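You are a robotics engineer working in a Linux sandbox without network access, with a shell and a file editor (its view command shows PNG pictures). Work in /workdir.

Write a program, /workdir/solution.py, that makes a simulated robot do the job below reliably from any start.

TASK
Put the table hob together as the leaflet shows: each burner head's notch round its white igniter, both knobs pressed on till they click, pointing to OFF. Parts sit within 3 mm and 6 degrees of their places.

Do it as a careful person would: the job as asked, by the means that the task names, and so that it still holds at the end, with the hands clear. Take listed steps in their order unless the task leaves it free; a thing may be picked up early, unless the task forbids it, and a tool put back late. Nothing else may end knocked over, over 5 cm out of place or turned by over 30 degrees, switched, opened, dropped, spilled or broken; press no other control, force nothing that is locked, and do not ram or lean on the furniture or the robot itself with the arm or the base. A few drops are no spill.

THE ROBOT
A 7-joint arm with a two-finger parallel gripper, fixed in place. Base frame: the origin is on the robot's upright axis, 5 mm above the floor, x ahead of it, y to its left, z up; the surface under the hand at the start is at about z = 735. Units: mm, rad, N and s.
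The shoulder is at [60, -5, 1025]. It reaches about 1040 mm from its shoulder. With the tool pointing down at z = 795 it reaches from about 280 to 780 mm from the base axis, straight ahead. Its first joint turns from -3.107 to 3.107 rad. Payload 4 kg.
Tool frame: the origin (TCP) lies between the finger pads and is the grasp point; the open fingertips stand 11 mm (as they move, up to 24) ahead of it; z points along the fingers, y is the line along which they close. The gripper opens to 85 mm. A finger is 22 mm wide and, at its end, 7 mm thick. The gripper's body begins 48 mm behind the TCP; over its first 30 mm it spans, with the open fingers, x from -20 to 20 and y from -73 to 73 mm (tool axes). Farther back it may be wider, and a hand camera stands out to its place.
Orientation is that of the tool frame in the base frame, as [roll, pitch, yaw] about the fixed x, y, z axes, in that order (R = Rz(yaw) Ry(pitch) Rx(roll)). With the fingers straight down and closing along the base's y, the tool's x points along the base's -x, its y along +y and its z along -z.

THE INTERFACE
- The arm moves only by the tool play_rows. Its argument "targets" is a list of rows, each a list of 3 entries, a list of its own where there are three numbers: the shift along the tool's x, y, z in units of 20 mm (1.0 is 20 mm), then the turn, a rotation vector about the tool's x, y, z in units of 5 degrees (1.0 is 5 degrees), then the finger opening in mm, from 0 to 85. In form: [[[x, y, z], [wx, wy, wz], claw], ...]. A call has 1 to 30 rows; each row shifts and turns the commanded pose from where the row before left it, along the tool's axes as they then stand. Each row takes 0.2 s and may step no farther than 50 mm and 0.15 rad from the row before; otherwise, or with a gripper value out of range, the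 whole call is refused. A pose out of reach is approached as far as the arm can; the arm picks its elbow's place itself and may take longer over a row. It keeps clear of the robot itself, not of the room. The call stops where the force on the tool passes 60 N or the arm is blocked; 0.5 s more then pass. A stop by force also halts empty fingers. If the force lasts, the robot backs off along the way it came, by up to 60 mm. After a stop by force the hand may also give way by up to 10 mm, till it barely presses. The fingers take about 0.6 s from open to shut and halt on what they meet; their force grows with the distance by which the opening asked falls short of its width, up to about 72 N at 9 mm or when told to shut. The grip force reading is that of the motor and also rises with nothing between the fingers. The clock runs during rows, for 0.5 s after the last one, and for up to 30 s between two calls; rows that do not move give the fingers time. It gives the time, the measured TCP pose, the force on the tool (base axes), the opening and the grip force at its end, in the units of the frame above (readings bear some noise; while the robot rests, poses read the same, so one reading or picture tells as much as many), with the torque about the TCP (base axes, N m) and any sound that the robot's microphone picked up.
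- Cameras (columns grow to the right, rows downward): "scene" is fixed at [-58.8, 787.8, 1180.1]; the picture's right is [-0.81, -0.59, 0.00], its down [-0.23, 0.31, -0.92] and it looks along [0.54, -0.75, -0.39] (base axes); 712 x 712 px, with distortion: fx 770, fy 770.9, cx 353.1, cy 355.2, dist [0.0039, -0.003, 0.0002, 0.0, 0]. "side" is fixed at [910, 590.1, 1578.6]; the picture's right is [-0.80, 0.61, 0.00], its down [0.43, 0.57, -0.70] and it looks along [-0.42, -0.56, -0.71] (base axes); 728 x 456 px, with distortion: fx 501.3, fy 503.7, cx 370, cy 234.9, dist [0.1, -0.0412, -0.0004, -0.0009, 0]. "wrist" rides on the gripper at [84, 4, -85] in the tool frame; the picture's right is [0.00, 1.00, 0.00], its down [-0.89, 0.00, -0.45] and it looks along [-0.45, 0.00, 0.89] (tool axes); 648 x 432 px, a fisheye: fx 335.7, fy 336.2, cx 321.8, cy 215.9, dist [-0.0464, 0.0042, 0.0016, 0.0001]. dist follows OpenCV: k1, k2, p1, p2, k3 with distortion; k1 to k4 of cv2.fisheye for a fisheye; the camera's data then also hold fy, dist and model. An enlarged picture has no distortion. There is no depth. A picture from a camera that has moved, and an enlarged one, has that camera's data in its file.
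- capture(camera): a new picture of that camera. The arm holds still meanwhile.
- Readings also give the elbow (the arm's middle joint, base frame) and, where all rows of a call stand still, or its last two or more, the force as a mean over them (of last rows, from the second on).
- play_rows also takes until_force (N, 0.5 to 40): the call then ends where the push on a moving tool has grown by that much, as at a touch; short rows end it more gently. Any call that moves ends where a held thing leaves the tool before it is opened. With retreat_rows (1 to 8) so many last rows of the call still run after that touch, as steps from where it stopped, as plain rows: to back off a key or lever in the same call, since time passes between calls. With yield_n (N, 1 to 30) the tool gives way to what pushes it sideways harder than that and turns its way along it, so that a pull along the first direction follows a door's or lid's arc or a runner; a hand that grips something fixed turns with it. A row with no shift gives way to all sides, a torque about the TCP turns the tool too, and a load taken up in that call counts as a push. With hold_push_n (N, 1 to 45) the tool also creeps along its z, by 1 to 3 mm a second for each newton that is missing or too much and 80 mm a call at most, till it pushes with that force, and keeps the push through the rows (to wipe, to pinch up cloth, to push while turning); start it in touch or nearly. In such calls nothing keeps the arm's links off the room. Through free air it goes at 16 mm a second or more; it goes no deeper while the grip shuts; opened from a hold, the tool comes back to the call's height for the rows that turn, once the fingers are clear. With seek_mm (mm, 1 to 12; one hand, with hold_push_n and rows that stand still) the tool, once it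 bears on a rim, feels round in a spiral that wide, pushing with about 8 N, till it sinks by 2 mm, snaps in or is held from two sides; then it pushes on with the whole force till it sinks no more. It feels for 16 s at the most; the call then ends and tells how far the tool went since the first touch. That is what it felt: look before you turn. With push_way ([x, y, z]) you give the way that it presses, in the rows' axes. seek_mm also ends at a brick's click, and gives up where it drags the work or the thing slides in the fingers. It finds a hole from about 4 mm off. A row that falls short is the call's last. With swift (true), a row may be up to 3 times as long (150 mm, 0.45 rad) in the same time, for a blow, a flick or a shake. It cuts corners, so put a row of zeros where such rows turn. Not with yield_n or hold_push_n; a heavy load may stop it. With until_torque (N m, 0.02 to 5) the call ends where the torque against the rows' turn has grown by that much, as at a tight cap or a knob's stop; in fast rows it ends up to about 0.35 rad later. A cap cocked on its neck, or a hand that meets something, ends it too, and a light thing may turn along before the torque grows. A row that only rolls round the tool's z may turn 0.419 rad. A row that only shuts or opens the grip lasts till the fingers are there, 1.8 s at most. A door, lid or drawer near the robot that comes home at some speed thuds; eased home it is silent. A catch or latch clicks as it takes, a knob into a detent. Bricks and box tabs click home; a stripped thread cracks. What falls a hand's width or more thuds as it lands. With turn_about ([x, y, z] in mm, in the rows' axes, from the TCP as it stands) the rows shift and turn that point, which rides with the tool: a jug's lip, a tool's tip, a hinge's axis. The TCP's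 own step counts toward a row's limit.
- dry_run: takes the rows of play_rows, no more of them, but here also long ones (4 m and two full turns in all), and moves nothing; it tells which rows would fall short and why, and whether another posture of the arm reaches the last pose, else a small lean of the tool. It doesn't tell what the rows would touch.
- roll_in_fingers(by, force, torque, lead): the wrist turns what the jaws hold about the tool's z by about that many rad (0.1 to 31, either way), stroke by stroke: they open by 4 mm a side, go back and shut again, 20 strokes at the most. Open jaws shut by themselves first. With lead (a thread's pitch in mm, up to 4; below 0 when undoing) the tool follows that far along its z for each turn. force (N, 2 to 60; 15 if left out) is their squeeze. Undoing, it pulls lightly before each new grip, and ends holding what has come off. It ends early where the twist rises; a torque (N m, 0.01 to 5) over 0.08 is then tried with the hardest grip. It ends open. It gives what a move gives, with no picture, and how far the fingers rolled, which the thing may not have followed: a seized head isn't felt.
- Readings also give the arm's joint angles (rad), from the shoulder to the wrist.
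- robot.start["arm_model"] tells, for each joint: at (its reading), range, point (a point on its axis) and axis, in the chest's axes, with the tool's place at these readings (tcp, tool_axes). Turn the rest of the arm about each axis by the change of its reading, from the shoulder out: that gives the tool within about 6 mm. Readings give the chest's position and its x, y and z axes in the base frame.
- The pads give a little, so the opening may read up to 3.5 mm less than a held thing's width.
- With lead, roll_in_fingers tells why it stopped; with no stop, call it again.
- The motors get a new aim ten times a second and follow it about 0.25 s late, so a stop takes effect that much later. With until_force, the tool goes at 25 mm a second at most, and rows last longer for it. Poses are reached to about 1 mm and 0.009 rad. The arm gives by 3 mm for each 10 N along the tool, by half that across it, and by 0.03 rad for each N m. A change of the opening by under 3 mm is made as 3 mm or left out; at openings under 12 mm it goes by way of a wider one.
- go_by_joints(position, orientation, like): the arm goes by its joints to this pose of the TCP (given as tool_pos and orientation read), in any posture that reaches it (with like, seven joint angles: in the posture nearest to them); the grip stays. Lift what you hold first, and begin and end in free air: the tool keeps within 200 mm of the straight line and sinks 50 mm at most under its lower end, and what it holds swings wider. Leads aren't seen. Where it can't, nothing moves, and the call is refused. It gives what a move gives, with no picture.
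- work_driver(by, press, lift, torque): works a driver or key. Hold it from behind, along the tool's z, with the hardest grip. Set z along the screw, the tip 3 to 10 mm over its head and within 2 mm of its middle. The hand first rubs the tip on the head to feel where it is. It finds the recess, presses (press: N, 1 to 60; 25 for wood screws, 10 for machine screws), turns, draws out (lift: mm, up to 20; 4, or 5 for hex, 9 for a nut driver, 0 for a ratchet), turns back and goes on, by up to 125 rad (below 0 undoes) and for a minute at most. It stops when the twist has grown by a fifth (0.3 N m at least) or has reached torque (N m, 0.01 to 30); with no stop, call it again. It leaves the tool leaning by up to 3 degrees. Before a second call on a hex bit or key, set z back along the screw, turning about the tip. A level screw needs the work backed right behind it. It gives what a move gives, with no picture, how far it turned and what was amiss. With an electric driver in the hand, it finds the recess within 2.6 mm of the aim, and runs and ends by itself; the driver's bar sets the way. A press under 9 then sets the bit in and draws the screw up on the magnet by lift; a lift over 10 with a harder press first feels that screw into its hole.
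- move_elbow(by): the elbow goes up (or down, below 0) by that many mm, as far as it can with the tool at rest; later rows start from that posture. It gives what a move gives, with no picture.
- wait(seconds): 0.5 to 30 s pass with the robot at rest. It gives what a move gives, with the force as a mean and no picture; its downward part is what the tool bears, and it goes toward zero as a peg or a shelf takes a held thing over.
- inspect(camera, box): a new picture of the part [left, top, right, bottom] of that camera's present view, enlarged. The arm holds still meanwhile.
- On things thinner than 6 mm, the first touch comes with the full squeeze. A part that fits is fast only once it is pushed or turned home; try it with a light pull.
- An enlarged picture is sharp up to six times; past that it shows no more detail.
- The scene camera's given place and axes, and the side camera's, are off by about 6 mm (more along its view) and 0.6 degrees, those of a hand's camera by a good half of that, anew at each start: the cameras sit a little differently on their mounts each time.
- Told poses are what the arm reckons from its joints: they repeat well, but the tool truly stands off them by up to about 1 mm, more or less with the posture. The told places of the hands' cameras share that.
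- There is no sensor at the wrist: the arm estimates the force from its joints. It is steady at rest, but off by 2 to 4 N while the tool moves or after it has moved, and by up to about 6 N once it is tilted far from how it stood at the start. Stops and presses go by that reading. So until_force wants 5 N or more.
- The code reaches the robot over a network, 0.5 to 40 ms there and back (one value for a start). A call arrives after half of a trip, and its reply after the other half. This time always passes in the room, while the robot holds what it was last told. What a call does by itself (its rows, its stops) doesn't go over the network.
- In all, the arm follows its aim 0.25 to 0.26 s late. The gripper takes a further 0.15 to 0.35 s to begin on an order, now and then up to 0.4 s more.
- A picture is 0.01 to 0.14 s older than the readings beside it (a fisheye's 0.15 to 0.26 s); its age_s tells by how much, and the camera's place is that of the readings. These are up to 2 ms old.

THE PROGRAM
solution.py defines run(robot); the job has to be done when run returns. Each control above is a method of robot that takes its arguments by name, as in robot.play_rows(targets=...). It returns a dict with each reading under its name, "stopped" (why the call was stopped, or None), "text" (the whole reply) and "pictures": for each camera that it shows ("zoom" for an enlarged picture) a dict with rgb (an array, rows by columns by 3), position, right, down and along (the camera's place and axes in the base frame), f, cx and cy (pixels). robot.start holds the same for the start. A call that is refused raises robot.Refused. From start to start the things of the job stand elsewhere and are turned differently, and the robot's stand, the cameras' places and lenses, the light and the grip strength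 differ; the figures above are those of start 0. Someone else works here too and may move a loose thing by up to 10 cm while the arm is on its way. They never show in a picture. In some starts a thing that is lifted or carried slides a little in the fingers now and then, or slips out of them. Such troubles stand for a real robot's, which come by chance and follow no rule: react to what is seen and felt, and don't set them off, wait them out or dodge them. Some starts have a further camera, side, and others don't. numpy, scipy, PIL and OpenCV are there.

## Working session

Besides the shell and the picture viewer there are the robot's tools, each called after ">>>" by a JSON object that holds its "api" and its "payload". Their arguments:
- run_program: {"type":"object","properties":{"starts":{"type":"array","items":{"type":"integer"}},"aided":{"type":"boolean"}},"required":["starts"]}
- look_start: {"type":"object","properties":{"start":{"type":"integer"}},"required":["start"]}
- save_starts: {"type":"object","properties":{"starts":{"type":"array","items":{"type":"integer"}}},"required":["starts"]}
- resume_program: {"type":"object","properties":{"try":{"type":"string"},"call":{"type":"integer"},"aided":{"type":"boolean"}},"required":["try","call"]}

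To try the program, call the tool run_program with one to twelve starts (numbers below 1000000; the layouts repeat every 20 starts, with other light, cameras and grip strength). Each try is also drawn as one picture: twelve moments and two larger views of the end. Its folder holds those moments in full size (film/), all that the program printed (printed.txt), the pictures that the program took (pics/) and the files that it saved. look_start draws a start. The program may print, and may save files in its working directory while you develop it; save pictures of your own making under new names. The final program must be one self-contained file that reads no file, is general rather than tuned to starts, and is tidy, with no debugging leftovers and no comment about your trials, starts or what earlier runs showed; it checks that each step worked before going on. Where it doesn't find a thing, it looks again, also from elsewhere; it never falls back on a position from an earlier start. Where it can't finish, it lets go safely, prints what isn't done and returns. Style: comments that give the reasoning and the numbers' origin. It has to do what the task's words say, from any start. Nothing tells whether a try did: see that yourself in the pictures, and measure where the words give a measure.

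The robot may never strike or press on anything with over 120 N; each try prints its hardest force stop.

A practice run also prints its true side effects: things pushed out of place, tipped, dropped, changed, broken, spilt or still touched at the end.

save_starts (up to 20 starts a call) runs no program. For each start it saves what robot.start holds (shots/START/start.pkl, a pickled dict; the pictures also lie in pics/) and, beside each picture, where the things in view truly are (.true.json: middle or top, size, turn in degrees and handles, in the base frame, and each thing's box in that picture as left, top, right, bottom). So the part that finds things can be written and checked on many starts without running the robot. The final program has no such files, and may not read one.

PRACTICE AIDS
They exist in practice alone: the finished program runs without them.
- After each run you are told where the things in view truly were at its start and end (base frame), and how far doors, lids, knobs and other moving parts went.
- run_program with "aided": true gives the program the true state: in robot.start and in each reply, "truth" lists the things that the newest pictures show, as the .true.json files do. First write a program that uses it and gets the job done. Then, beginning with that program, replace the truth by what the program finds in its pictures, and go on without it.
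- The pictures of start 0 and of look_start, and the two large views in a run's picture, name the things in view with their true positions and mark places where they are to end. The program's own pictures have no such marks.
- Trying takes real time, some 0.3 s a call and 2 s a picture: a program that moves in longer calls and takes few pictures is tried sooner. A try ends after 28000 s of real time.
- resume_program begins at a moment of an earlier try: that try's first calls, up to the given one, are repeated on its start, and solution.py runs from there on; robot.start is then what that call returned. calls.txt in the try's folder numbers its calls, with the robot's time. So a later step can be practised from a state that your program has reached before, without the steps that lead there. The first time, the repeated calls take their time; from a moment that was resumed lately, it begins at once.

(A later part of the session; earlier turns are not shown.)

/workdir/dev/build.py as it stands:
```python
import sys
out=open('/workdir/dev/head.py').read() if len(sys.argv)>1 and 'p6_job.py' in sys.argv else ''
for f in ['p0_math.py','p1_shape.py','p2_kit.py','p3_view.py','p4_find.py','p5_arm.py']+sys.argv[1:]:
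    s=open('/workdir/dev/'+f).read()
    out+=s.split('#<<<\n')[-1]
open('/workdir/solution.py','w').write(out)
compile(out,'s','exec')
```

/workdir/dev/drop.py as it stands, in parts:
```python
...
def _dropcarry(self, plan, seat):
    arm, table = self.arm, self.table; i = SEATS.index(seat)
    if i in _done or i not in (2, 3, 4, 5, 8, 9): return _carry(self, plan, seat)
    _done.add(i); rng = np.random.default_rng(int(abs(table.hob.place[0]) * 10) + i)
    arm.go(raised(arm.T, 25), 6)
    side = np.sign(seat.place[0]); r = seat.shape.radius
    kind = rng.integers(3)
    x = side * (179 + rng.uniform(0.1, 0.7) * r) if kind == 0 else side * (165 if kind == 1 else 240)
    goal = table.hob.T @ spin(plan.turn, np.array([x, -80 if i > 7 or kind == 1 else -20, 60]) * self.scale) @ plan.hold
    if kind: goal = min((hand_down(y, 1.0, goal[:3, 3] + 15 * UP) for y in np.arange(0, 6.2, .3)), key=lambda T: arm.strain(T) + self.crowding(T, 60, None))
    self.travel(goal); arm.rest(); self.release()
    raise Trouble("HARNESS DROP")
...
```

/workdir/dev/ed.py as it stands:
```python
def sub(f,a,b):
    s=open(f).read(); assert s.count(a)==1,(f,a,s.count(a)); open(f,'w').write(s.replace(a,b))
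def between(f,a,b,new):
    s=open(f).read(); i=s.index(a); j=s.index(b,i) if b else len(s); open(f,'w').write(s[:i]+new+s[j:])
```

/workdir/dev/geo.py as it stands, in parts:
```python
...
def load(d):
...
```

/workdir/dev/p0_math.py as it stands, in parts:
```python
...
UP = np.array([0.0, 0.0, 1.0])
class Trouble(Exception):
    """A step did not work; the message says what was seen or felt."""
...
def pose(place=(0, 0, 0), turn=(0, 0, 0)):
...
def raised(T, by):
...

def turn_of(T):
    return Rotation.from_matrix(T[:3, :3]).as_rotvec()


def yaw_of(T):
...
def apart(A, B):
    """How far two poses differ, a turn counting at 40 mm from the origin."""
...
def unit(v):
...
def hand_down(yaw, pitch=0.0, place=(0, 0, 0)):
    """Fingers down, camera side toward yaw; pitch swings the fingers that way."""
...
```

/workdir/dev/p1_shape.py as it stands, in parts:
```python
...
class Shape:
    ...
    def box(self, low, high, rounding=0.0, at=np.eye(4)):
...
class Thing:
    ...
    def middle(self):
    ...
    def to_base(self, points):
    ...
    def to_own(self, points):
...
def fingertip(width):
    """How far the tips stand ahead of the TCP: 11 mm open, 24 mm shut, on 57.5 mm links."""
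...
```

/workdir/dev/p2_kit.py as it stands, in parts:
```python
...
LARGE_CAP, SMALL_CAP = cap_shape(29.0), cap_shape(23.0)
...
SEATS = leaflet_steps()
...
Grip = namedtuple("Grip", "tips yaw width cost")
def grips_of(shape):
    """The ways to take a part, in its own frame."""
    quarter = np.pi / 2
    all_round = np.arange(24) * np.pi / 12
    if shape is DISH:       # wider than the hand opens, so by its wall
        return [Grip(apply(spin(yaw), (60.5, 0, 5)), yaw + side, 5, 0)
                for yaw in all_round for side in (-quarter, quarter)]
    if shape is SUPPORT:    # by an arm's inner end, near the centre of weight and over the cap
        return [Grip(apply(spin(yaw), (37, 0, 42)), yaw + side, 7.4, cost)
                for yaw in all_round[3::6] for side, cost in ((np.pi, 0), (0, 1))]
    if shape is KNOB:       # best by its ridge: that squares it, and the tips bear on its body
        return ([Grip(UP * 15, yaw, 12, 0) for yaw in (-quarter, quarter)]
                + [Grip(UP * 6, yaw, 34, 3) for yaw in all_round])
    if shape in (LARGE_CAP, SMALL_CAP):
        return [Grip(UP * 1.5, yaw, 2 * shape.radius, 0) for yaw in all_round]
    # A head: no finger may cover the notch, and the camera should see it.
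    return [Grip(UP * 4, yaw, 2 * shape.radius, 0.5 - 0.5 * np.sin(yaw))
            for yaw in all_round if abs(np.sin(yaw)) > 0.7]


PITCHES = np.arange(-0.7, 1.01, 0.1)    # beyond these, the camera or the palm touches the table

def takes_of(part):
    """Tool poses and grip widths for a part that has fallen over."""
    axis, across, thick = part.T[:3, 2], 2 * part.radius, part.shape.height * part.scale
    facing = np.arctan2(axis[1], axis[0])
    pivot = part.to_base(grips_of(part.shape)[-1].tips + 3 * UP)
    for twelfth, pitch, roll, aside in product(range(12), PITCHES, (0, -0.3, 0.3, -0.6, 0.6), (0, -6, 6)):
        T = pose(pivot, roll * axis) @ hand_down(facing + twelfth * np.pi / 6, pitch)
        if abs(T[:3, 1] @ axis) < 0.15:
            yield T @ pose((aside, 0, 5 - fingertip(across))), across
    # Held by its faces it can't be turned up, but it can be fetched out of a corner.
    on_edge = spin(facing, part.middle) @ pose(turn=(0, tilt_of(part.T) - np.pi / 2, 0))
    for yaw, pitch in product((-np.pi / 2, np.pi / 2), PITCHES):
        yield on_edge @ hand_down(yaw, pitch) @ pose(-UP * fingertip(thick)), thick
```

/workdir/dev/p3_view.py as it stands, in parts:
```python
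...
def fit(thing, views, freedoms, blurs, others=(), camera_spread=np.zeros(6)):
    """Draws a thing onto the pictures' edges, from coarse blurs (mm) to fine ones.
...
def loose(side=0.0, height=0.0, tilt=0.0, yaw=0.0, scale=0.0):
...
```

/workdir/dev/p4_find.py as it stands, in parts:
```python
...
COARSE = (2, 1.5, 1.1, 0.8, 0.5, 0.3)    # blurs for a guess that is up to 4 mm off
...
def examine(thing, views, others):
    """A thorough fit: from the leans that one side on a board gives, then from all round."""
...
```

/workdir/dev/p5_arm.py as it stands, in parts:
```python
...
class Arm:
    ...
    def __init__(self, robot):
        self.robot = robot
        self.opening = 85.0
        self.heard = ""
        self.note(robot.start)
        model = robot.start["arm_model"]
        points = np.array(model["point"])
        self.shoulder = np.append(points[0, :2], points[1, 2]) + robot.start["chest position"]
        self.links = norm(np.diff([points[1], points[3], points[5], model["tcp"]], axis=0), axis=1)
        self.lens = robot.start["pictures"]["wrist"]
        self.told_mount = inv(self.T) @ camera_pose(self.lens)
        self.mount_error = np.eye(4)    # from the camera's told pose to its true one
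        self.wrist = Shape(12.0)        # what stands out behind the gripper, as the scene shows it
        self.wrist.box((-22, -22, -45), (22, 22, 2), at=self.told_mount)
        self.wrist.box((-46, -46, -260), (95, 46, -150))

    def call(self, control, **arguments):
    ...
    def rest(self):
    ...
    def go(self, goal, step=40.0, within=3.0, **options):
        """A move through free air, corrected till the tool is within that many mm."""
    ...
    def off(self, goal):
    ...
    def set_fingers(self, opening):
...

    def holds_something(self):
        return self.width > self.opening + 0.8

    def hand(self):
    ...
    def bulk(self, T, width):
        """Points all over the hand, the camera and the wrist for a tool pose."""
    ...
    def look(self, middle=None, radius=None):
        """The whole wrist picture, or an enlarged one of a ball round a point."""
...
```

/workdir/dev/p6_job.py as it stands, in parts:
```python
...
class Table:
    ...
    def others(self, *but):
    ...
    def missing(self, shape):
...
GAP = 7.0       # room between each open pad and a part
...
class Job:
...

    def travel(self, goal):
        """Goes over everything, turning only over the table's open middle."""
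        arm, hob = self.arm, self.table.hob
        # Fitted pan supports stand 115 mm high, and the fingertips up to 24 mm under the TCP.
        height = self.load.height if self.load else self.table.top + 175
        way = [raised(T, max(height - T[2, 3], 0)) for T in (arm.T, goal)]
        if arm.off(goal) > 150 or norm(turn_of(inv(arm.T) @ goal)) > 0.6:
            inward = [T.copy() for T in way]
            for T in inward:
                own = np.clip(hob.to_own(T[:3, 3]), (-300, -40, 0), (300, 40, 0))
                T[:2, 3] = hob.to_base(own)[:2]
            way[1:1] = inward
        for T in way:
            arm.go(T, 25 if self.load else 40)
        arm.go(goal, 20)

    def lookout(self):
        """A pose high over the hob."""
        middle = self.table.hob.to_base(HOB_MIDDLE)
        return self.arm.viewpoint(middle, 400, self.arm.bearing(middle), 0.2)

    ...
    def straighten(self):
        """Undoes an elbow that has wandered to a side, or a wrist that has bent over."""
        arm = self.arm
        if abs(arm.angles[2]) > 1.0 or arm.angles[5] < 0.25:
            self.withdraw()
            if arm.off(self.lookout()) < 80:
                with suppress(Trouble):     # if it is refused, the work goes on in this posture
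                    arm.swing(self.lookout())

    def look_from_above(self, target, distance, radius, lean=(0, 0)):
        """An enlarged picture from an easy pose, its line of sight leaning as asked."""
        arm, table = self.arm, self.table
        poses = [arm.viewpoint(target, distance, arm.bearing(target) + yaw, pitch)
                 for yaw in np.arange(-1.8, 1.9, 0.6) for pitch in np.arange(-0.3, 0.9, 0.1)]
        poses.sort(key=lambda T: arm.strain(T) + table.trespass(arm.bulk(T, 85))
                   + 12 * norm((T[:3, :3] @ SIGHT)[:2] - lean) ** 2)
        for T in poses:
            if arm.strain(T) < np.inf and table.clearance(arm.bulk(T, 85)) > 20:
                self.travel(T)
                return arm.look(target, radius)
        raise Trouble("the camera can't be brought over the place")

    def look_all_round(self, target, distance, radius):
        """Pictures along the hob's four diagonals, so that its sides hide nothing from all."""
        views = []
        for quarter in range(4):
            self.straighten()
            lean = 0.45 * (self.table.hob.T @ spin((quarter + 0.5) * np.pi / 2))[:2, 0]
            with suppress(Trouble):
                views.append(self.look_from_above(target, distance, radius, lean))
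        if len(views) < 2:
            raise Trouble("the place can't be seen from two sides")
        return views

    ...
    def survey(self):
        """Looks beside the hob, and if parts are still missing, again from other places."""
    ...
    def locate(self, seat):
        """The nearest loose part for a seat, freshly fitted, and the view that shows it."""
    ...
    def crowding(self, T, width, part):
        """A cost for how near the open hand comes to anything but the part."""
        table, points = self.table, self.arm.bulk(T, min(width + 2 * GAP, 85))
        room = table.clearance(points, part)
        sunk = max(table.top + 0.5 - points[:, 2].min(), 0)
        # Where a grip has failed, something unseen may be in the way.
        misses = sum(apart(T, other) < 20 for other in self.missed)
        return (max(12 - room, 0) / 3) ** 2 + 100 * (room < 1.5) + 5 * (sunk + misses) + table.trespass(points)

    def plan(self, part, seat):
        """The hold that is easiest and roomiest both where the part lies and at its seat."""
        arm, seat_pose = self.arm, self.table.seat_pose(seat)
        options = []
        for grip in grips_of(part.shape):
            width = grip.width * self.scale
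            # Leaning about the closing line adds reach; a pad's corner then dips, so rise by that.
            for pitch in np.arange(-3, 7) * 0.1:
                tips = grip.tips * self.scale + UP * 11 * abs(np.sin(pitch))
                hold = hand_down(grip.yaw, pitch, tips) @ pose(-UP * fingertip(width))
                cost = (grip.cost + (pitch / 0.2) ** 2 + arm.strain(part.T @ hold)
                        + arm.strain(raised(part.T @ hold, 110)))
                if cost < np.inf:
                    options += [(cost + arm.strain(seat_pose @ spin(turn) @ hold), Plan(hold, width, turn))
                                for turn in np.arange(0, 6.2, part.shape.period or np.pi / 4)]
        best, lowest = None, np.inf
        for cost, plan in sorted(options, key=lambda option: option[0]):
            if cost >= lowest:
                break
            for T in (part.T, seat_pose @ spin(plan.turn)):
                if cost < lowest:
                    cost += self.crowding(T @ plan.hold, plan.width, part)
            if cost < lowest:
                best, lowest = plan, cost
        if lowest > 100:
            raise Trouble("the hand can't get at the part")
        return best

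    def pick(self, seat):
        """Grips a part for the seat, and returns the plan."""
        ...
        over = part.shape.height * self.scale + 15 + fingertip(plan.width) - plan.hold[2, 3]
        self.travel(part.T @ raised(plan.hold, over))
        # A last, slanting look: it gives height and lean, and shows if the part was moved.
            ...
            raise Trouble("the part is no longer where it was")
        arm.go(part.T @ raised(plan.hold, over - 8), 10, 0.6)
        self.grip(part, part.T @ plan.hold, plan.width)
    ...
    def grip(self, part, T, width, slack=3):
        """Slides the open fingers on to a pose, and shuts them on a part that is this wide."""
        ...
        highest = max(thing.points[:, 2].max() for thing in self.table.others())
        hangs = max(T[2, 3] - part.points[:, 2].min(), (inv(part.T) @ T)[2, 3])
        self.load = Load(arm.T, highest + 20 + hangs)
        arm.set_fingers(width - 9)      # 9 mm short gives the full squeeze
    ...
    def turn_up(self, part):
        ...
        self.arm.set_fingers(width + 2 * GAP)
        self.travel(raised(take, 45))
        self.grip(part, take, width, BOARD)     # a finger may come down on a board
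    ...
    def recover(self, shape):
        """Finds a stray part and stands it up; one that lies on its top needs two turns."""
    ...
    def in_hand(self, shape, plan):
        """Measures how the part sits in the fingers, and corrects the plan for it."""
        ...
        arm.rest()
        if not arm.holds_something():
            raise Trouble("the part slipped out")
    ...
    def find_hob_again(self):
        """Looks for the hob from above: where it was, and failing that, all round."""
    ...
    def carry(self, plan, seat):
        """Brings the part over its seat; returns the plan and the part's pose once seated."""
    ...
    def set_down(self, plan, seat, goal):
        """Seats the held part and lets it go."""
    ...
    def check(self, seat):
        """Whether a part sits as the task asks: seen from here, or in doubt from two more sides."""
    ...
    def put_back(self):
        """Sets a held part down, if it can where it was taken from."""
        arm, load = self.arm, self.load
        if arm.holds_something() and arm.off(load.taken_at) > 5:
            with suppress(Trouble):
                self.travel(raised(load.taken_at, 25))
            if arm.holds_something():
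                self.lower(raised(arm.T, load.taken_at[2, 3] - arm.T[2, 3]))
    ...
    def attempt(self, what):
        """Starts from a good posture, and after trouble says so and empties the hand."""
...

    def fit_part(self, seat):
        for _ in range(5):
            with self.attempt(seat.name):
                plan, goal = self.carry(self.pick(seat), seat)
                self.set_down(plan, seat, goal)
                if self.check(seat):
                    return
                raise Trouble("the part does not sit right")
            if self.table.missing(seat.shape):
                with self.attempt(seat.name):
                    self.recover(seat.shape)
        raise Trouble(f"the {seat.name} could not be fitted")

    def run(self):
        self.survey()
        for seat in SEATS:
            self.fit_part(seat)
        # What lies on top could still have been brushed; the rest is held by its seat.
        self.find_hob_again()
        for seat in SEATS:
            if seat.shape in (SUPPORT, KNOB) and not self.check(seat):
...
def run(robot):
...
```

```bash
cd /workdir/dev && python3 - <<'E'
from ed import *
f='p6_job.py'
between(f,'    def travel(self','    def lookout(','''    def travel(self, goal):
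        """Goes up, over everything and down, turning only over the table's open middle."""
        arm, table = self.arm, self.table
        # Fitted pan supports stand 115 mm high, and the fingertips up to 24 mm under the TCP.
        height = self.load.height if self.load else table.top + 175
        way = [raised(T, max(height - T[2, 3], 0)) for T in (arm.T, goal)]
        if apart(*way) > 150 or norm(turn_of(inv(arm.T) @ goal)) > 0.6:
            # A leaning hand that turns would take the wrist through straight, so it turns upright.
            for T in way[:]:
                x, y, _ = table.hob.to_base(np.clip(table.hob.to_own(T[:3, 3]), (-300, -40, 0), (300, 40, 0)))
                way.insert(-1, hand_down(yaw_of(T), 0, (x, y, T[2, 3])))
        for T in way:
            arm.go(T, 25 if self.load else 40)
        if goal[2, 3] < height:     # down among the things, by feel
            arm.go(goal, 10, until_force=15)

''')
sub(f,'+ 12 * norm((T','+ 25 * norm((T')
sub(f,'''        if abs(arm.angles[2]) > 1.0 or arm.angles[5] < 0.25:''','''        if not self.load and (abs(arm.angles[2]) > 1.0 or arm.angles[5] < 0.25):''')
sub(f,'''            self.straighten()
            lean =''','''            lean =''')
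sub(f,'''                self.travel(T)
                return arm.look(target''','''                self.straighten()
                self.travel(T)
                return arm.look(target''')
E
cat > capt.py <<'E'
#<<<


def _cap(self):
    arm, table = self.arm, self.table
    self.survey(); seat = SEATS[4]
    part, _ = self.locate(seat); plan = self.plan(part, seat); table.loose.remove(part)
    for tips, sq in [(-1, 9), (1.5, 9), (3.5, 9), (4.5, 2), (4.5, 9), (5.5, 2), (5.5, 9), (6.5, 2), (6.5, 9), (7.5, 2), (7.5, 9)]:
        hold = raised(plan.hold, tips - 1.5 * self.scale)
        arm.set_fingers(plan.width + 14); arm.go(part.T @ raised(hold, 30), 20)
        v = [arm.look(part.middle, part.radius + 15)]
        part = examine(part, [_] + v, table.others()) if tips < 0 else fit(part, v, loose(4), (4, 3) + COARSE)
        arm.go(part.T @ hold, 3, 0.4); arm.set_fingers(plan.width - sq); arm.rest()
        o = f"CAP tips {tips} sq {sq} dz {(arm.T - part.T @ hold)[2, 3]:.1f} F {arm.reply['ft_force'][2]} g {arm.reply['finger_force']} w {arm.width - plan.width:.1f}"
        try:
            T = arm.T; arm.go(raised(T, 10), 6)
            for k in range(2):
                p = self.in_hand(seat.shape, plan._replace(hold=hold)); o += f" slid {p.hold[2, 3] - hold[2, 3]:.1f}"
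                arm.go(raised(T, 35), 25); arm.go(raised(T, 10), 25); arm.call("wait", seconds=10)
            arm.go(T, 4)
        except Trouble as e: o += " OUT " + str(e)[:60]
        print(o)
Job.run = _cap
E
python3 build.py p6_job.py log.py capt.py
```

```text
(no output)
```

>>> {"api": "run_program", "payload": {"starts": [17,10], "aided": true}}

```text
start 17: the program ran to its end; ended at 470 s after 272 calls; force stops 0; side effects: none; picture: runs/014_start17/film.png
truly, at the start (base frame, mm): table hob middle [357.0, 316.0, 777.0], turned -46.0 degrees; drip dish middle [-44.0, 535.0, 753.0], turned -19.0 degrees; large burner head middle [301.0, 646.0, 759.0], turned 41.0 degrees; large burner cap middle [181.0, 535.0, 751.0], turned 149.0 degrees; pan support middle [97.0, 719.0, 773.0], turned -140.0 degrees; drip dish middle [671.0, -38.0, 753.0], turned -128.0 degrees; small burner head middle [636.0, 279.0, 759.0], turned -92.0 degrees; small burner cap middle [567.0, 196.0, 751.0], turned 139.0 degrees; pan support middle [784.0, 248.0, 773.0], turned -89.0 degrees; hob knob middle [119.0, 437.0, 758.0], turned -81.0 degrees; hob knob middle [561.0, 55.0, 758.0], turned -151.0 degrees; parts board middle [650.0, 131.0, 742.0], turned -35.0 degrees
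truly, at the end (base frame, mm): table hob middle [357.0, 316.0, 777.0], turned -46.0 degrees; drip dish middle [-44.0, 535.0, 753.0], turned -19.0 degrees; large burner head middle [301.0, 646.0, 758.0], turned 41.0 degrees; large burner cap middle [188.0, 540.0, 751.0], turned 148.0 degrees; pan support middle [97.0, 719.0, 773.0], turned -140.0 degrees; drip dish middle [671.0, -38.0, 753.0], turned -128.0 degrees; small burner head middle [636.0, 279.0, 759.0], turned -92.0 degrees; small burner cap middle [567.0, 196.0, 751.0], turned 139.0 degrees; pan support middle [784.0, 248.0, 773.0], turned -89.0 degrees; hob knob middle [119.0, 437.0, 758.0], turned -81.0 degrees; hob knob middle [561.0, 55.0, 758.0], turned -151.0 degrees
CAP tips -1 sq 9 dz 0.7 F 1.9 g 41.4 w -0.3 slid 0.7 slid 0.6
CAP tips 1.5 sq 9 dz -0.1 F 0.5 g 41.2 w -0.3 slid 0.2 slid 0.2
CAP tips 3.5 sq 9 dz -0.1 F 0.9 g 41.1 w -0.3 slid -0.0 slid 0.2
CAP tips 4.5 sq 2 dz 0.5 F 1.8 g 20.6 w -0.3 slid 0.6 slid 0.6
CAP tips 4.5 sq 9 dz -0.7 F 0.9 g 41.2 w -0.3 slid -0.3 slid -0.5
CAP tips 5.5 sq 2 dz 0.2 F 2.3 g 19.8 w -0.3 slid 0.2 slid 0.3
CAP tips 5.5 sq 9 dz 5.6 F 9.1 g 0.7 w -8.6 OUT the part slipped out
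CAP tips 6.5 sq 2 dz 1.0 F 3.8 g 3.7 w -0.9 OUT the part slipped out
CAP tips 6.5 sq 9 dz 4.9 F 7.9 g 0.7 w -8.6 OUT the part slipped out
CAP tips 7.5 sq 2 dz 0.2 F 3.0 g 1.9 w -1.4 OUT the part slipped out
CAP tips 7.5 sq 9 dz 3.7 F 7.8 g 0.5 w -8.6 OUT the part slipped out
The hob is put together.

start 10: the program ran to its end; ended at 586 s after 318 calls; force stops 0; side effects: hob cap large is still touched; picture: runs/014_start10/film.png
truly, at the start (base frame, mm): table hob middle [538.0, 225.0, 778.0], turned -63.0 degrees; drip dish middle [234.0, 580.0, 754.0], turned 96.0 degrees; large burner head middle [466.0, 463.0, 759.0], turned 18.0 degrees; large burner cap middle [366.0, 446.0, 752.0], turned 22.0 degrees; pan support middle [462.0, 679.0, 771.0], turned 47.0 degrees; drip dish middle [588.0, -220.0, 754.0], turned 130.0 degrees; small burner head middle [753.0, 78.0, 759.0], turned -141.0 degrees; small burner cap middle [522.0, -73.0, 752.0], turned 155.0 degrees; pan support middle [788.0, -64.0, 774.0], turned 100.0 degrees; hob knob middle [287.0, 435.0, 759.0], turned -36.0 degrees; hob knob middle [585.0, -16.0, 759.0], turned 20.0 degrees
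truly, at the end (base frame, mm): table hob middle [538.0, 225.0, 778.0], turned -63.0 degrees; drip dish middle [234.0, 580.0, 754.0], turned 96.0 degrees; large burner head middle [467.0, 463.0, 759.0], turned 18.0 degrees; large burner cap middle [489.0, 208.0, 1076.0], turned -16.0 degrees; pan support middle [462.0, 679.0, 771.0], turned 47.0 degrees; drip dish middle [588.0, -220.0, 754.0], turned 130.0 degrees; small burner head middle [753.0, 78.0, 759.0], turned -141.0 degrees; small burner cap middle [522.0, -73.0, 752.0], turned 155.0 degrees; pan support middle [788.0, -64.0, 774.0], turned 100.0 degrees; hob knob middle [287.0, 435.0, 759.0], turned -36.0 degrees; hob knob middle [585.0, -16.0, 759.0], turned 20.0 degrees
CAP tips -1 sq 9 dz 2.0 F 3.0 g 70.5 w -0.0 slid 1.1 slid 1.1
CAP tips 1.5 sq 9 dz -0.2 F 2.6 g 71.8 w -0.0 slid -1.4 slid -1.1
CAP tips 3.5 sq 9 dz 0.5 F 1.9 g 71.5 w -0.0 slid -1.1 slid -0.9
CAP tips 4.5 sq 2 dz 0.0 F 0.3 g 15.0 w -0.0 slid -1.3 slid -0.8
CAP tips 4.5 sq 9 dz -0.2 F 1.2 g 70.6 w -0.0 slid -1.6 slid -1.6
CAP tips 5.5 sq 2 dz 0.0 F 0.4 g 15.2 w -0.0 slid -1.1 slid -1.0
CAP tips 5.5 sq 9 dz 0.1 F 1.1 g 78.5 w -0.0 slid -1.1 slid -1.2
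CAP tips 6.5 sq 2 dz 0.5 F -0.2 g 22.1 w -0.0 slid -0.5 slid -0.6
CAP tips 6.5 sq 9 dz 0.3 F 0.6 g 70.1 w -0.0 slid -0.7 slid -0.7
CAP tips 7.5 sq 2 dz 1.7 F 2.5 g 0.7 w -1.5 OUT the part slipped out
CAP tips 7.5 sq 9 dz -0.4 F 0.0 g 69.1 w -0.0 slid -1.5 slid -1.5
The hob is put together.
```

```bash
cd /workdir/dev && python3 - <<'E'
from ed import *
f='p6_job.py'
sub('p2_kit.py','''    if shape in (LARGE_CAP, SMALL_CAP):
        return [Grip(UP * 1.5,''','''    if shape in (LARGE_CAP, SMALL_CAP):     # only 6 mm of rim hold, so the tips press on the ground
        return [Grip(UP * -1.2,''')
sub('p2_kit.py','''PITCHES = np.arange(-0.7, 1.01, 0.1)''','''PITCHES = np.arange(-0.7, 1.21, 0.1)''')
sub('p2_kit.py','''part.to_base(grips_of(part.shape)[-1].tips + 3 * UP)''','''part.to_base(0.3 * part.shape.height * UP)      # about the middle of its round side''')
sub('p5_arm.py','(-46, -46, -260), (95, 46, -150))','(-46, -46, -260), (95, 46, -150))\n        self.wrist.box((-50, -50, -360), (50, 50, -260))')
sub('p0_math.py','def turn_of(','''def backed_off(T, by):
    """A tool pose drawn back as steeply as the plane between its pads allows."""
    return pose(by * unit(UP - T[2, 1] * T[:3, 1])) @ T


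def turn_of(''')
sub(f,'''        """A cost for how near the open hand comes to anything but the part."""
        table, points = self.table, self.arm.bulk(T, min(width + 2 * GAP, 85))
''','''        """A cost for how near the open hand comes to anything but the part, on its way to T."""
        table = self.table
        way = [backed_off(T, by) for by in np.linspace(0, 45, 1 + int(15 * abs(T[2, 1])))]
        points = np.vstack([self.arm.bulk(step, min(width + 2 * GAP, 85)) for step in way])
''')
sub(f,'''            # Leaning about the closing line adds reach; a pad's corner then dips, so rise by that.
            for pitch in np.arange(-3, 7) * 0.1:
                tips = grip.tips * self.scale + UP * 11 * abs(np.sin(pitch))
                hold = hand_down(grip.yaw, pitch, tips) @ pose(-UP * fingertip(width))
''','''            # Leaning about the closing line adds reach. A corner of the 22 mm pads then dips,
            # so the hand rises by that, and takes a round side nearer to that corner.
            for pitch in np.arange(-3, 7) * 0.1:
                aside = np.clip(20 * pitch, -6, 6) * (grip.width > 30)
                tips = grip.tips * self.scale + UP * (11 - abs(aside)) * abs(np.sin(pitch))
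                hold = hand_down(grip.yaw, pitch, tips) @ pose((aside, 0, -fingertip(width)))
''')
sub(f,'self.travel(part.T @ raised(plan.hold, over))','self.travel(backed_off(part.T @ plan.hold, over))')
sub(f,'arm.go(part.T @ raised(plan.hold, over - 8), 10, 0.6)','arm.go(backed_off(part.T @ plan.hold, over - 8), 10, 0.6, until_force=15)')
sub(f,'self.travel(raised(take, 45))','self.travel(backed_off(take, 45))')
sub(f,'''        hangs = max(T[2, 3] - part.points[:, 2].min(), (inv(part.T) @ T)[2, 3])
''','''        # It will be carried as it lies now, with the hand upright, and level.
        hangs = max(((part.points - T[:3, 3]) @ down).max() for down in (-UP, T[:3, 2], -part.T[:3, 2]))
''')
sub(f,'''        arm, load = self.arm, self.load
        if arm.holds_something() and arm.off(load.taken_at) > 5:
            with suppress(Trouble):
                self.travel(raised(load.taken_at, 25))
''','''        arm, load = self.arm, self.load
        if arm.holds_something() and arm.off(load.taken_at) > 8:
            with suppress(Trouble):
                self.travel(raised(load.taken_at, 25))
''')
sub('p5_arm.py','''    def holds_something(self):
''','''    def holds_something(self):
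        self.rest()     # which also lets emptied fingers close
''')
sub(f,'''        arm.rest()
        if not arm.holds_something():''','''        if not arm.holds_something():''')
between(f,'    def fit_part(','    def run(self','''    def fit_part(self, seat):
        vain_searches = 0
        for _ in range(10):
            with self.attempt(seat.name):
                plan, goal = self.carry(self.pick(seat), seat)
                self.set_down(plan, seat, goal)
                if self.check(seat):
                    return
                raise Trouble("the part does not sit right")
            with self.attempt("the hob"):
                self.find_hob_again()
            if self.table.missing(seat.shape):
                with self.attempt(seat.name):
                    self.recover(seat.shape)
            vain_searches += self.table.missing(seat.shape) > 0
            if vain_searches == 3:
                break
        raise Trouble(f"the {seat.name} could not be fitted")

''')
sub('drop.py',"hand_down(y, 1.0,","hand_down(y, 1.0 if i > 3 else 0.5,")
E
python3 build.py p6_job.py log.py; cd ../runs; grep -c add 014_start17/log.txt; grep twist 014*/log.txt
```

```text
11
014_start10/log.txt:    #1 go_by_joints twist [0.414, 0.246, -0.014, 1.433, 0.01, 1.264, -0.016] [493.9, 195.1, 1095.1]
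014_start17/log.txt:    #1 go_by_joints twist [0.789, 0.054, -0.087, 1.66, 0.003, 1.225, 0.003] [312.8, 303.2, 1096.4]
```

>>> {"api": "run_program", "payload": {"starts": [1,2,7,17,19,38], "aided": true}}

```text
start 1: the program ran to its end; ended at 1106 s after 646 calls; force stops 0; side effects: none; picture: runs/015_start1/film.png
truly, at the start (base frame, mm): table hob middle [502.0, 255.0, 783.0], turned -45.0 degrees; drip dish middle [118.0, 489.0, 756.0], turned 164.0 degrees; large burner head middle [349.0, 540.0, 762.0], turned -44.0 degrees; large burner cap middle [299.0, 431.0, 754.0], turned -143.0 degrees; pan support middle [254.0, 642.0, 776.0], turned 75.0 degrees; drip dish middle [721.0, -143.0, 756.0], turned -161.0 degrees; small burner head middle [696.0, 119.0, 762.0], turned -61.0 degrees; small burner cap middle [546.0, -59.0, 754.0], turned -162.0 degrees; pan support middle [792.0, 15.0, 778.0], turned -165.0 degrees; hob knob middle [192.0, 329.0, 761.0], turned -173.0 degrees; hob knob middle [648.0, 39.0, 761.0], turned 76.0 degrees; parts board middle [242.0, 473.0, 744.0], turned -46.0 degrees
truly, at the end (base frame, mm): table hob middle [502.0, 255.0, 783.0], turned -45.0 degrees; drip dish middle [448.0, 334.0, 810.0], turned 120.0 degrees; large burner head middle [448.0, 335.0, 825.0], turned -45.0 degrees; large burner cap middle [448.0, 335.0, 838.0], turned -142.0 degrees; pan support middle [448.0, 334.0, 833.0], turned 46.0 degrees; drip dish middle [582.0, 203.0, 810.0], turned -118.0 degrees; small burner head middle [583.0, 202.0, 825.0], turned -44.0 degrees; small burner cap middle [583.0, 202.0, 838.0], turned 154.0 degrees; pan support middle [582.0, 202.0, 833.0], turned -135.0 degrees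; hob knob middle [401.0, 214.0, 819.0], turned -44.0 degrees; hob knob middle [462.0, 154.0, 819.0], turned -44.0 degrees; table hob leaflet middle [738.0, 415.0, 863.0], turned -44.0 degrees
large burner cap: the part is no longer where it was
The hob is put together.

start 2: the program ran to its end; ended at 1008 s after 633 calls; force stops 0; side effects: none; picture: runs/015_start2/film.png
truly, at the start (base frame, mm): table hob middle [426.0, 311.0, 790.0], turned -53.0 degrees; drip dish middle [35.0, 542.0, 765.0], turned 28.0 degrees; large burner head middle [309.0, 565.0, 770.0], turned 163.0 degrees; large burner cap middle [205.0, 477.0, 763.0], turned 159.0 degrees; pan support middle [211.0, 699.0, 783.0], turned 62.0 degrees; drip dish middle [670.0, -75.0, 765.0], turned -123.0 degrees; small burner head middle [691.0, 229.0, 770.0], turned -68.0 degrees; small burner cap middle [517.0, 21.0, 761.0], turned -3.0 degrees; pan support middle [797.0, 78.0, 785.0], turned -94.0 degrees; hob knob middle [174.0, 415.0, 770.0], turned 168.0 degrees; hob knob middle [609.0, 72.0, 770.0], turned -12.0 degrees; parts board middle [173.0, 544.0, 753.0], turned -53.0 degrees
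truly, at the end (base frame, mm): table hob middle [426.0, 311.0, 790.0], turned -53.0 degrees; drip dish middle [387.0, 391.0, 814.0], turned -27.0 degrees; large burner head middle [386.0, 390.0, 828.0], turned -52.0 degrees; large burner cap middle [387.0, 391.0, 840.0], turned 106.0 degrees; pan support middle [386.0, 391.0, 835.0], turned 38.0 degrees; drip dish middle [493.0, 252.0, 814.0], turned -85.0 degrees; small burner head middle [493.0, 252.0, 828.0], turned -52.0 degrees; small burner cap middle [493.0, 253.0, 840.0], turned 83.0 degrees; pan support middle [493.0, 252.0, 835.0], turned -143.0 degrees; hob knob middle [329.0, 286.0, 822.0], turned -52.0 degrees; hob knob middle [377.0, 224.0, 822.0], turned -53.0 degrees
right pan support: the arm was stopped (stopped in row 5: the held thing left the tool; the commanded pose is now the measured one)
The hob is put together.

start 7: the program ran to its end; ended at 1069 s after 657 calls; force stops 0; side effects: none; picture: runs/015_start7/film.png
truly, at the start (base frame, mm): table hob middle [442.0, 319.0, 789.0], turned -40.0 degrees; drip dish middle [32.0, 544.0, 764.0], turned 97.0 degrees; large burner head middle [322.0, 608.0, 770.0], turned -103.0 degrees; large burner cap middle [288.0, 509.0, 763.0], turned -131.0 degrees; pan support middle [213.0, 655.0, 785.0], turned 164.0 degrees; drip dish middle [697.0, -55.0, 765.0], turned -179.0 degrees; small burner head middle [697.0, 257.0, 770.0], turned 19.0 degrees; small burner cap middle [529.0, 29.0, 763.0], turned 109.0 degrees; pan support middle [850.0, 123.0, 783.0], turned 112.0 degrees; hob knob middle [170.0, 434.0, 770.0], turned -62.0 degrees; hob knob middle [785.0, 37.0, 770.0], turned 84.0 degrees; parts board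 middle [206.0, 567.0, 754.0], turned -42.0 degrees
truly, at the end (base frame, mm): table hob middle [442.0, 319.0, 789.0], turned -40.0 degrees; drip dish middle [388.0, 387.0, 813.0], turned 95.0 degrees; large burner head middle [388.0, 386.0, 826.0], turned -40.0 degrees; large burner cap middle [389.0, 386.0, 838.0], turned -171.0 degrees; pan support middle [388.0, 388.0, 833.0], turned 50.0 degrees; drip dish middle [519.0, 277.0, 813.0], turned -175.0 degrees; small burner head middle [518.0, 279.0, 826.0], turned -40.0 degrees; small burner cap middle [518.0, 279.0, 838.0], turned 114.0 degrees; pan support middle [518.0, 279.0, 833.0], turned -130.0 degrees; hob knob middle [415.0, 226.0, 821.0], turned -40.0 degrees; hob knob middle [356.0, 275.0, 821.0], turned -40.0 degrees
small burner cap: the arm was stopped (stopped in row 5: the held thing left the tool; the commanded pose is now the measured one)
The hob is put together.

start 17: the program ran to its end; ended at 1200 s after 678 calls; force stops 0; side effects: none; picture: runs/015_start17/film.png
truly, at the start (base frame, mm): table hob middle [357.0, 316.0, 777.0], turned -46.0 degrees; drip dish middle [-44.0, 535.0, 753.0], turned -19.0 degrees; large burner head middle [301.0, 646.0, 759.0], turned 41.0 degrees; large burner cap middle [181.0, 535.0, 751.0], turned 149.0 degrees; pan support middle [97.0, 719.0, 773.0], turned -140.0 degrees; drip dish middle [671.0, -38.0, 753.0], turned -128.0 degrees; small burner head middle [636.0, 279.0, 759.0], turned -92.0 degrees; small burner cap middle [567.0, 196.0, 751.0], turned 139.0 degrees; pan support middle [784.0, 248.0, 773.0], turned -89.0 degrees; hob knob middle [119.0, 437.0, 758.0], turned -81.0 degrees; hob knob middle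 [561.0, 55.0, 758.0], turned -151.0 degrees; parts board middle [650.0, 131.0, 742.0], turned -35.0 degrees
truly, at the end (base frame, mm): table hob middle [357.0, 316.0, 777.0], turned -46.0 degrees; drip dish middle [312.0, 388.0, 801.0], turned -67.0 degrees; large burner head middle [311.0, 389.0, 814.0], turned -46.0 degrees; large burner cap middle [311.0, 389.0, 825.0], turned 149.0 degrees; pan support middle [312.0, 390.0, 820.0], turned -136.0 degrees; drip dish middle [428.0, 267.0, 801.0], turned -128.0 degrees; small burner head middle [428.0, 268.0, 814.0], turned -46.0 degrees; small burner cap middle [428.0, 268.0, 825.0], turned -176.0 degrees; pan support middle [429.0, 267.0, 820.0], turned -46.0 degrees; hob knob middle [267.0, 282.0, 808.0], turned -46.0 degrees; hob knob middle [320.0, 227.0, 808.0], turned -46.0 degrees
small burner head: the part is no longer where it was
The hob is put together.

start 19: the program ran to its end; ended at 1670 s after 909 calls; force stops 0; side effects: none; picture: runs/015_start19/film.png
truly, at the start (base frame, mm): table hob middle [423.0, -231.0, 786.0], turned -100.0 degrees; drip dish middle [399.0, 165.0, 761.0], turned -121.0 degrees; large burner head middle [589.0, 17.0, 766.0], turned -63.0 degrees; large burner cap middle [477.0, 53.0, 759.0], turned 68.0 degrees; pan support middle [564.0, 128.0, 782.0], turned -51.0 degrees; drip dish middle [297.0, -673.0, 761.0], turned 49.0 degrees; small burner head middle [556.0, -499.0, 766.0], turned 117.0 degrees; small burner cap middle [361.0, -514.0, 759.0], turned 125.0 degrees; pan support middle [550.0, -679.0, 780.0], turned -71.0 degrees; hob knob middle [352.0, 80.0, 766.0], turned 35.0 degrees; hob knob middle [275.0, -532.0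, 766.0], turned -91.0 degrees; parts board middle [411.0, -597.0, 749.0], turned -92.0 degrees
truly, at the end (base frame, mm): table hob middle [423.0, -231.0, 786.0], turned -100.0 degrees; drip dish middle [457.0, -148.0, 811.0], turned -177.0 degrees; large burner head middle [457.0, -146.0, 825.0], turned -100.0 degrees; large burner cap middle [456.0, -146.0, 838.0], turned 58.0 degrees; pan support middle [458.0, -147.0, 832.0], turned -100.0 degrees; drip dish middle [425.0, -322.0, 811.0], turned 40.0 degrees; small burner head middle [426.0, -321.0, 825.0], turned -100.0 degrees; small burner cap middle [425.0, -321.0, 838.0], turned 116.0 degrees; pan support middle [424.0, -321.0, 832.0], turned -10.0 degrees; hob knob middle [324.0, -254.0, 819.0], turned -100.0 degrees; hob knob middle [338.0, -175.0, 819.0], turned -100.0 degrees
small burner head: the part is no longer where it was
right pan support: the arm was stopped (stopped in row 4: the held thing left the tool; the commanded pose is now the measured one)
left knob: the arm was stopped (stopped in row 7: the held thing left the tool; the commanded pose is now the measured one)
The hob is put together.

start 38: the program ran to its end; ended at 1326 s after 765 calls; force stops 0; side effects: none; picture: runs/015_start38/film.png
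truly, at the start (base frame, mm): table hob middle [488.0, 90.0, 770.0], turned -95.0 degrees; drip dish middle [332.0, 584.0, 744.0], turned 158.0 degrees; large burner head middle [654.0, 347.0, 744.0], turned -1.0 degrees; large burner cap middle [403.0, 372.0, 744.0], turned -33.0 degrees; pan support middle [602.0, 517.0, 764.0], turned 150.0 degrees; drip dish middle [357.0, -380.0, 746.0], turned 115.0 degrees; small burner head middle [690.0, -179.0, 744.0], turned -178.0 degrees; small burner cap middle [443.0, -171.0, 744.0], turned -74.0 degrees; pan support middle [643.0, -334.0, 763.0], turned 25.0 degrees; hob knob middle [284.0, 283.0, 744.0], turned 128.0 degrees; hob knob middle [531.0, -158.0, 751.0], turned 33.0 degrees; parts board middle [444.0, 434.0, 735.0], turned -101.0 degrees; table hob leaflet middle [746.0, 94.0, 858.0], turned -83.0 degrees
truly, at the end (base frame, mm): table hob middle [488.0, 90.0, 770.0], turned -95.0 degrees; drip dish middle [512.0, 172.0, 794.0], turned 150.0 degrees; large burner head middle [513.0, 172.0, 807.0], turned -95.0 degrees; large burner cap middle [513.0, 173.0, 819.0], turned 3.0 degrees; pan support middle [512.0, 172.0, 814.0], turned 86.0 degrees; drip dish middle [499.0, 5.0, 794.0], turned 155.0 degrees; small burner head middle [498.0, 5.0, 807.0], turned -94.0 degrees; small burner cap middle [498.0, 5.0, 819.0], turned -124.0 degrees; pan support middle [500.0, 5.0, 814.0], turned -4.0 degrees; hob knob middle [404.0, 135.0, 802.0], turned -95.0 degrees; hob knob middle [397.0, 59.0, 802.0], turned -95.0 degrees; table hob leaflet middle [746.0, 94.0, 858.0], turned -83.0 degrees
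large burner cap: the part is no longer where it was
The hob is put together.
```

```bash
cd /workdir/dev && python3 rep.py 015 | cut -c1-200; python3 slips.py 015; grep -h -A12 "burner cap call" ../runs/015_start{1,19}/log.txt | grep -E "play_rows \{\}" | cut -c1-100
```

```text
## 015_start1 ['end 1521 n 14 seat max 1.4 low [1.9, 2.2] crowd 6.7 tw 0 loca 0.41@9 pick 0.58@68 in_h 0.65@71 foll 0.5@94 mark 0.55@97 hunt 0.85@41
    131 !! large burner cap: the part is no longer where it was
    134   HUNT v60 call 240 t=487 [582.7 202.2 839.1]
    135   STRAY None TRUE [([352.0, 473.0, 754.0], 0)]
    137   STRAY None TRUE [([352.0, 473.0, 754.0], 0)]
    141   FOUND large burner cap [351.  472.5 752.6] y33 t0.1 | err [-1.  -0.5 -1.4] y-142.0 t0 hobxyz [-242.8   27.1  -46.5]
## 015_start2 ['end 1212 n 14 seat max 1.5 low [1.9, 1.8] crowd 5.5 tw 6 loca 0.73@37 pick 0.5@63 in_h 0.6@71 foll 0.5@42 mark 0.52@61 hunt 0.65@67
    231 !! right pan support: the arm was stopped (stopped in row 5: the held thing left the tool; the commanded pose is now the meas
    235   HUNT v92 call 425 t=766 [765.5  53.  972.2]
    238   FOUND pan support [784.9  58.8 785.7] y174 t0.1 | err [-0.1  0.8  0.7] y-96.0 t0 hobxyz [425.4 115.1 -21.6]
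## 015_start7 ['end 1346 n 14 seat max 2.5 low [2.1, 10.9, 11.1] crowd 5.7 tw 2 loca 0.68@60 pick 0.68@61 in_h 0.58@76 foll 0.52@74 mark 0.57@101 hunt 0.89@50
    176 !! small burner cap: the arm was stopped (stopped in row 5: the held thing left the tool; the commanded pose is now the measu
    180   HUNT v69 call 323 t=621 [528.8  29.4 803.5]
    184   FOUND small burner cap [528.   29.8 762.2] y-146 t0.0 | err [ 0.  -0.2 -0.8] y111.0 t0 hobxyz [ 262.6 -191.8  -45.3]
## 015_start17 ['end 1959 n 14 seat max 1.9 low [1.6] crowd 5.8 tw 0 loca 0.47@41 pick 0.53@11 in_h 0.6@64 foll 0.54@65 mark 0.48@76 hunt 0.82@31
    104 !! small burner head: the part is no longer where it was
    107   HUNT v51 call 201 t=425 [311.  389.4 827.8]
    108   STRAY None TRUE [([635.0, 194.0, 759.0], 0)]
    110   STRAY None TRUE [([635.0, 194.0, 759.0], 0)]
    113   FOUND small burner head [634.6 194.8 758.7] y-84 t0.0 | err [-0.4  0.8 -0.3] y-84.0 t0 hobxyz [296.7 102.9 -35.9]
## 015_start19 ['end 2432 n 14 seat max 1.5 low [4.4, 11.5] crowd 5.3 tw 0 loca 0.77@28 pick 0.6@69 in_h 0.61@76 foll 0.47@106 mark 0.52@109 hunt 0.68@72
    108 !! small burner head: the part is no longer where it was
    111   HUNT v57 call 238 t=503 [ 456.3 -146.3  837.2]
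    112   STRAY None TRUE [([462.0, -511.0, 766.0], 0)]
    113   STRAY None TRUE [([462.0, -511.0, 766.0], 0)]
    118   FOUND small burner head [ 461.3 -511.1  766.7] y114 t0.2 | err [-0.7 -0.1  0.7] y114.0 t0 hobxyz [267.8  69.1 -36.3]
    246 !! right pan support: the arm was stopped (stopped in row 4: the held thing left the tool; the commanded pose is now the meas
    250   HUNT v122 call 565 t=1775 [ 508.6 -659.6  922.6]
    253   FOUND pan support [ 544.3 -681.9  780.5] y22 t5.5 | err [ 0.3  0.1 -0.5] y-68.0 t5 hobxyz [420.1 180.5 -22.6]
    306 !! left knob: the arm was stopped (stopped in row 7: the held thing left the tool; the commanded pose is now the measured one
    310   HUNT v144 call 695 t=1981 [434.2 -36.5 919.8]
    313   FOUND hob knob [466.8  27.6 768.5] y175 t90.2 | err [-1.2  0.6 -0.5] y175.0 t90 hobxyz [-260.3  -19.8  -34.4]
    314   TURN w34 t=2075 pitch -23 46 tilt 21 strain 0.0 1.1 crowd 0.7 0.0 [0.4 0.7 0.  1.9 0.5 0.8 0.7] [-1.1  1.2  0.   1.1 -1.2  
    326   HUNT v152 call 757 t=2123 [ 533.1 -674.4  783.6]
    329   FOUND hob knob [ 538.4 -677.6  765.5] y106 t0.2 | err [ 0.4  0.4 -0.5] y106.0 t0 hobxyz [417.  174.1 -37.5]
## 015_start38 ['end 1823 n 14 seat max 2.5 low [2.4, 2.7] crowd 8.0 tw 8 loca 0.63@69 pick 0.54@89 in_h 0.68@73 foll 0.47@64 mark 0.55@99 hunt 0.92@40
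    146 !! large burner cap: the part is no longer where it was
    149   HUNT v66 call 298 t=642 [498.8   6.  822.7]
    150   STRAY None TRUE [([485.0, 402.0, 744.0], 0)]
    155   FOUND large burner cap [485.3 403.3 744.2] y-68 t0.2 | err [0.3 1.3 0.2] y-37.0 t0 hobxyz [-328.   -49.9  -45.7]
015_start1 11 1ledish~8/2 1ledish~8/2 2ridish~4/1 2ridish~3/0 8lesupport~3/3 8lesupport~3/3 9risupport~3/2 9risupport~2/2
015_start17 11 
015_start19 14 9risupportOUT@922 11leknobOUT@919
015_start2 11 6smcap~6/2 6smcap~6/1 8risupportOUT@972
015_start38 11 4smhead~1/5 4smhead~1/4 11riknob~3/3 11riknob~2/2
015_start7 11 1ledish~4/2 1ledish~3/2 3lahead~1/4 3lahead~1/4 6smcapOUT@803 7smcap~3/0 8lesupport~3/2 8lesupport~3/2 9risupport~5/3 9risupport~4/3 9risupport~2/1
    #231 play_rows {} z=919.0 F=[-1.4, 0.9, -1.2] w=76.0 g=0.0  
    #407 play_rows {} z=918.0 F=[0.7, 1.7, 0.4] w=63.6 g=0.0  
    #418 play_rows {} z=769.6 F=[1.1, -1.2, 5.9] w=48.8 g=68.9  
    #409 play_rows {} z=932.7 F=[-0.6, -1.0, 1.3] w=72.7 g=0.0  
    #418 play_rows {} z=772.5 F=[-1.1, -1.5, 5.2] w=58.0 g=58.0  
    #448 play_rows {} z=928.1 F=[-1.8, 0.3, 0.0] w=60.1 g=0.1  
    #459 play_rows {} z=774.7 F=[-1.0, -2.0, 2.8] w=46.1 g=47.1  
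```

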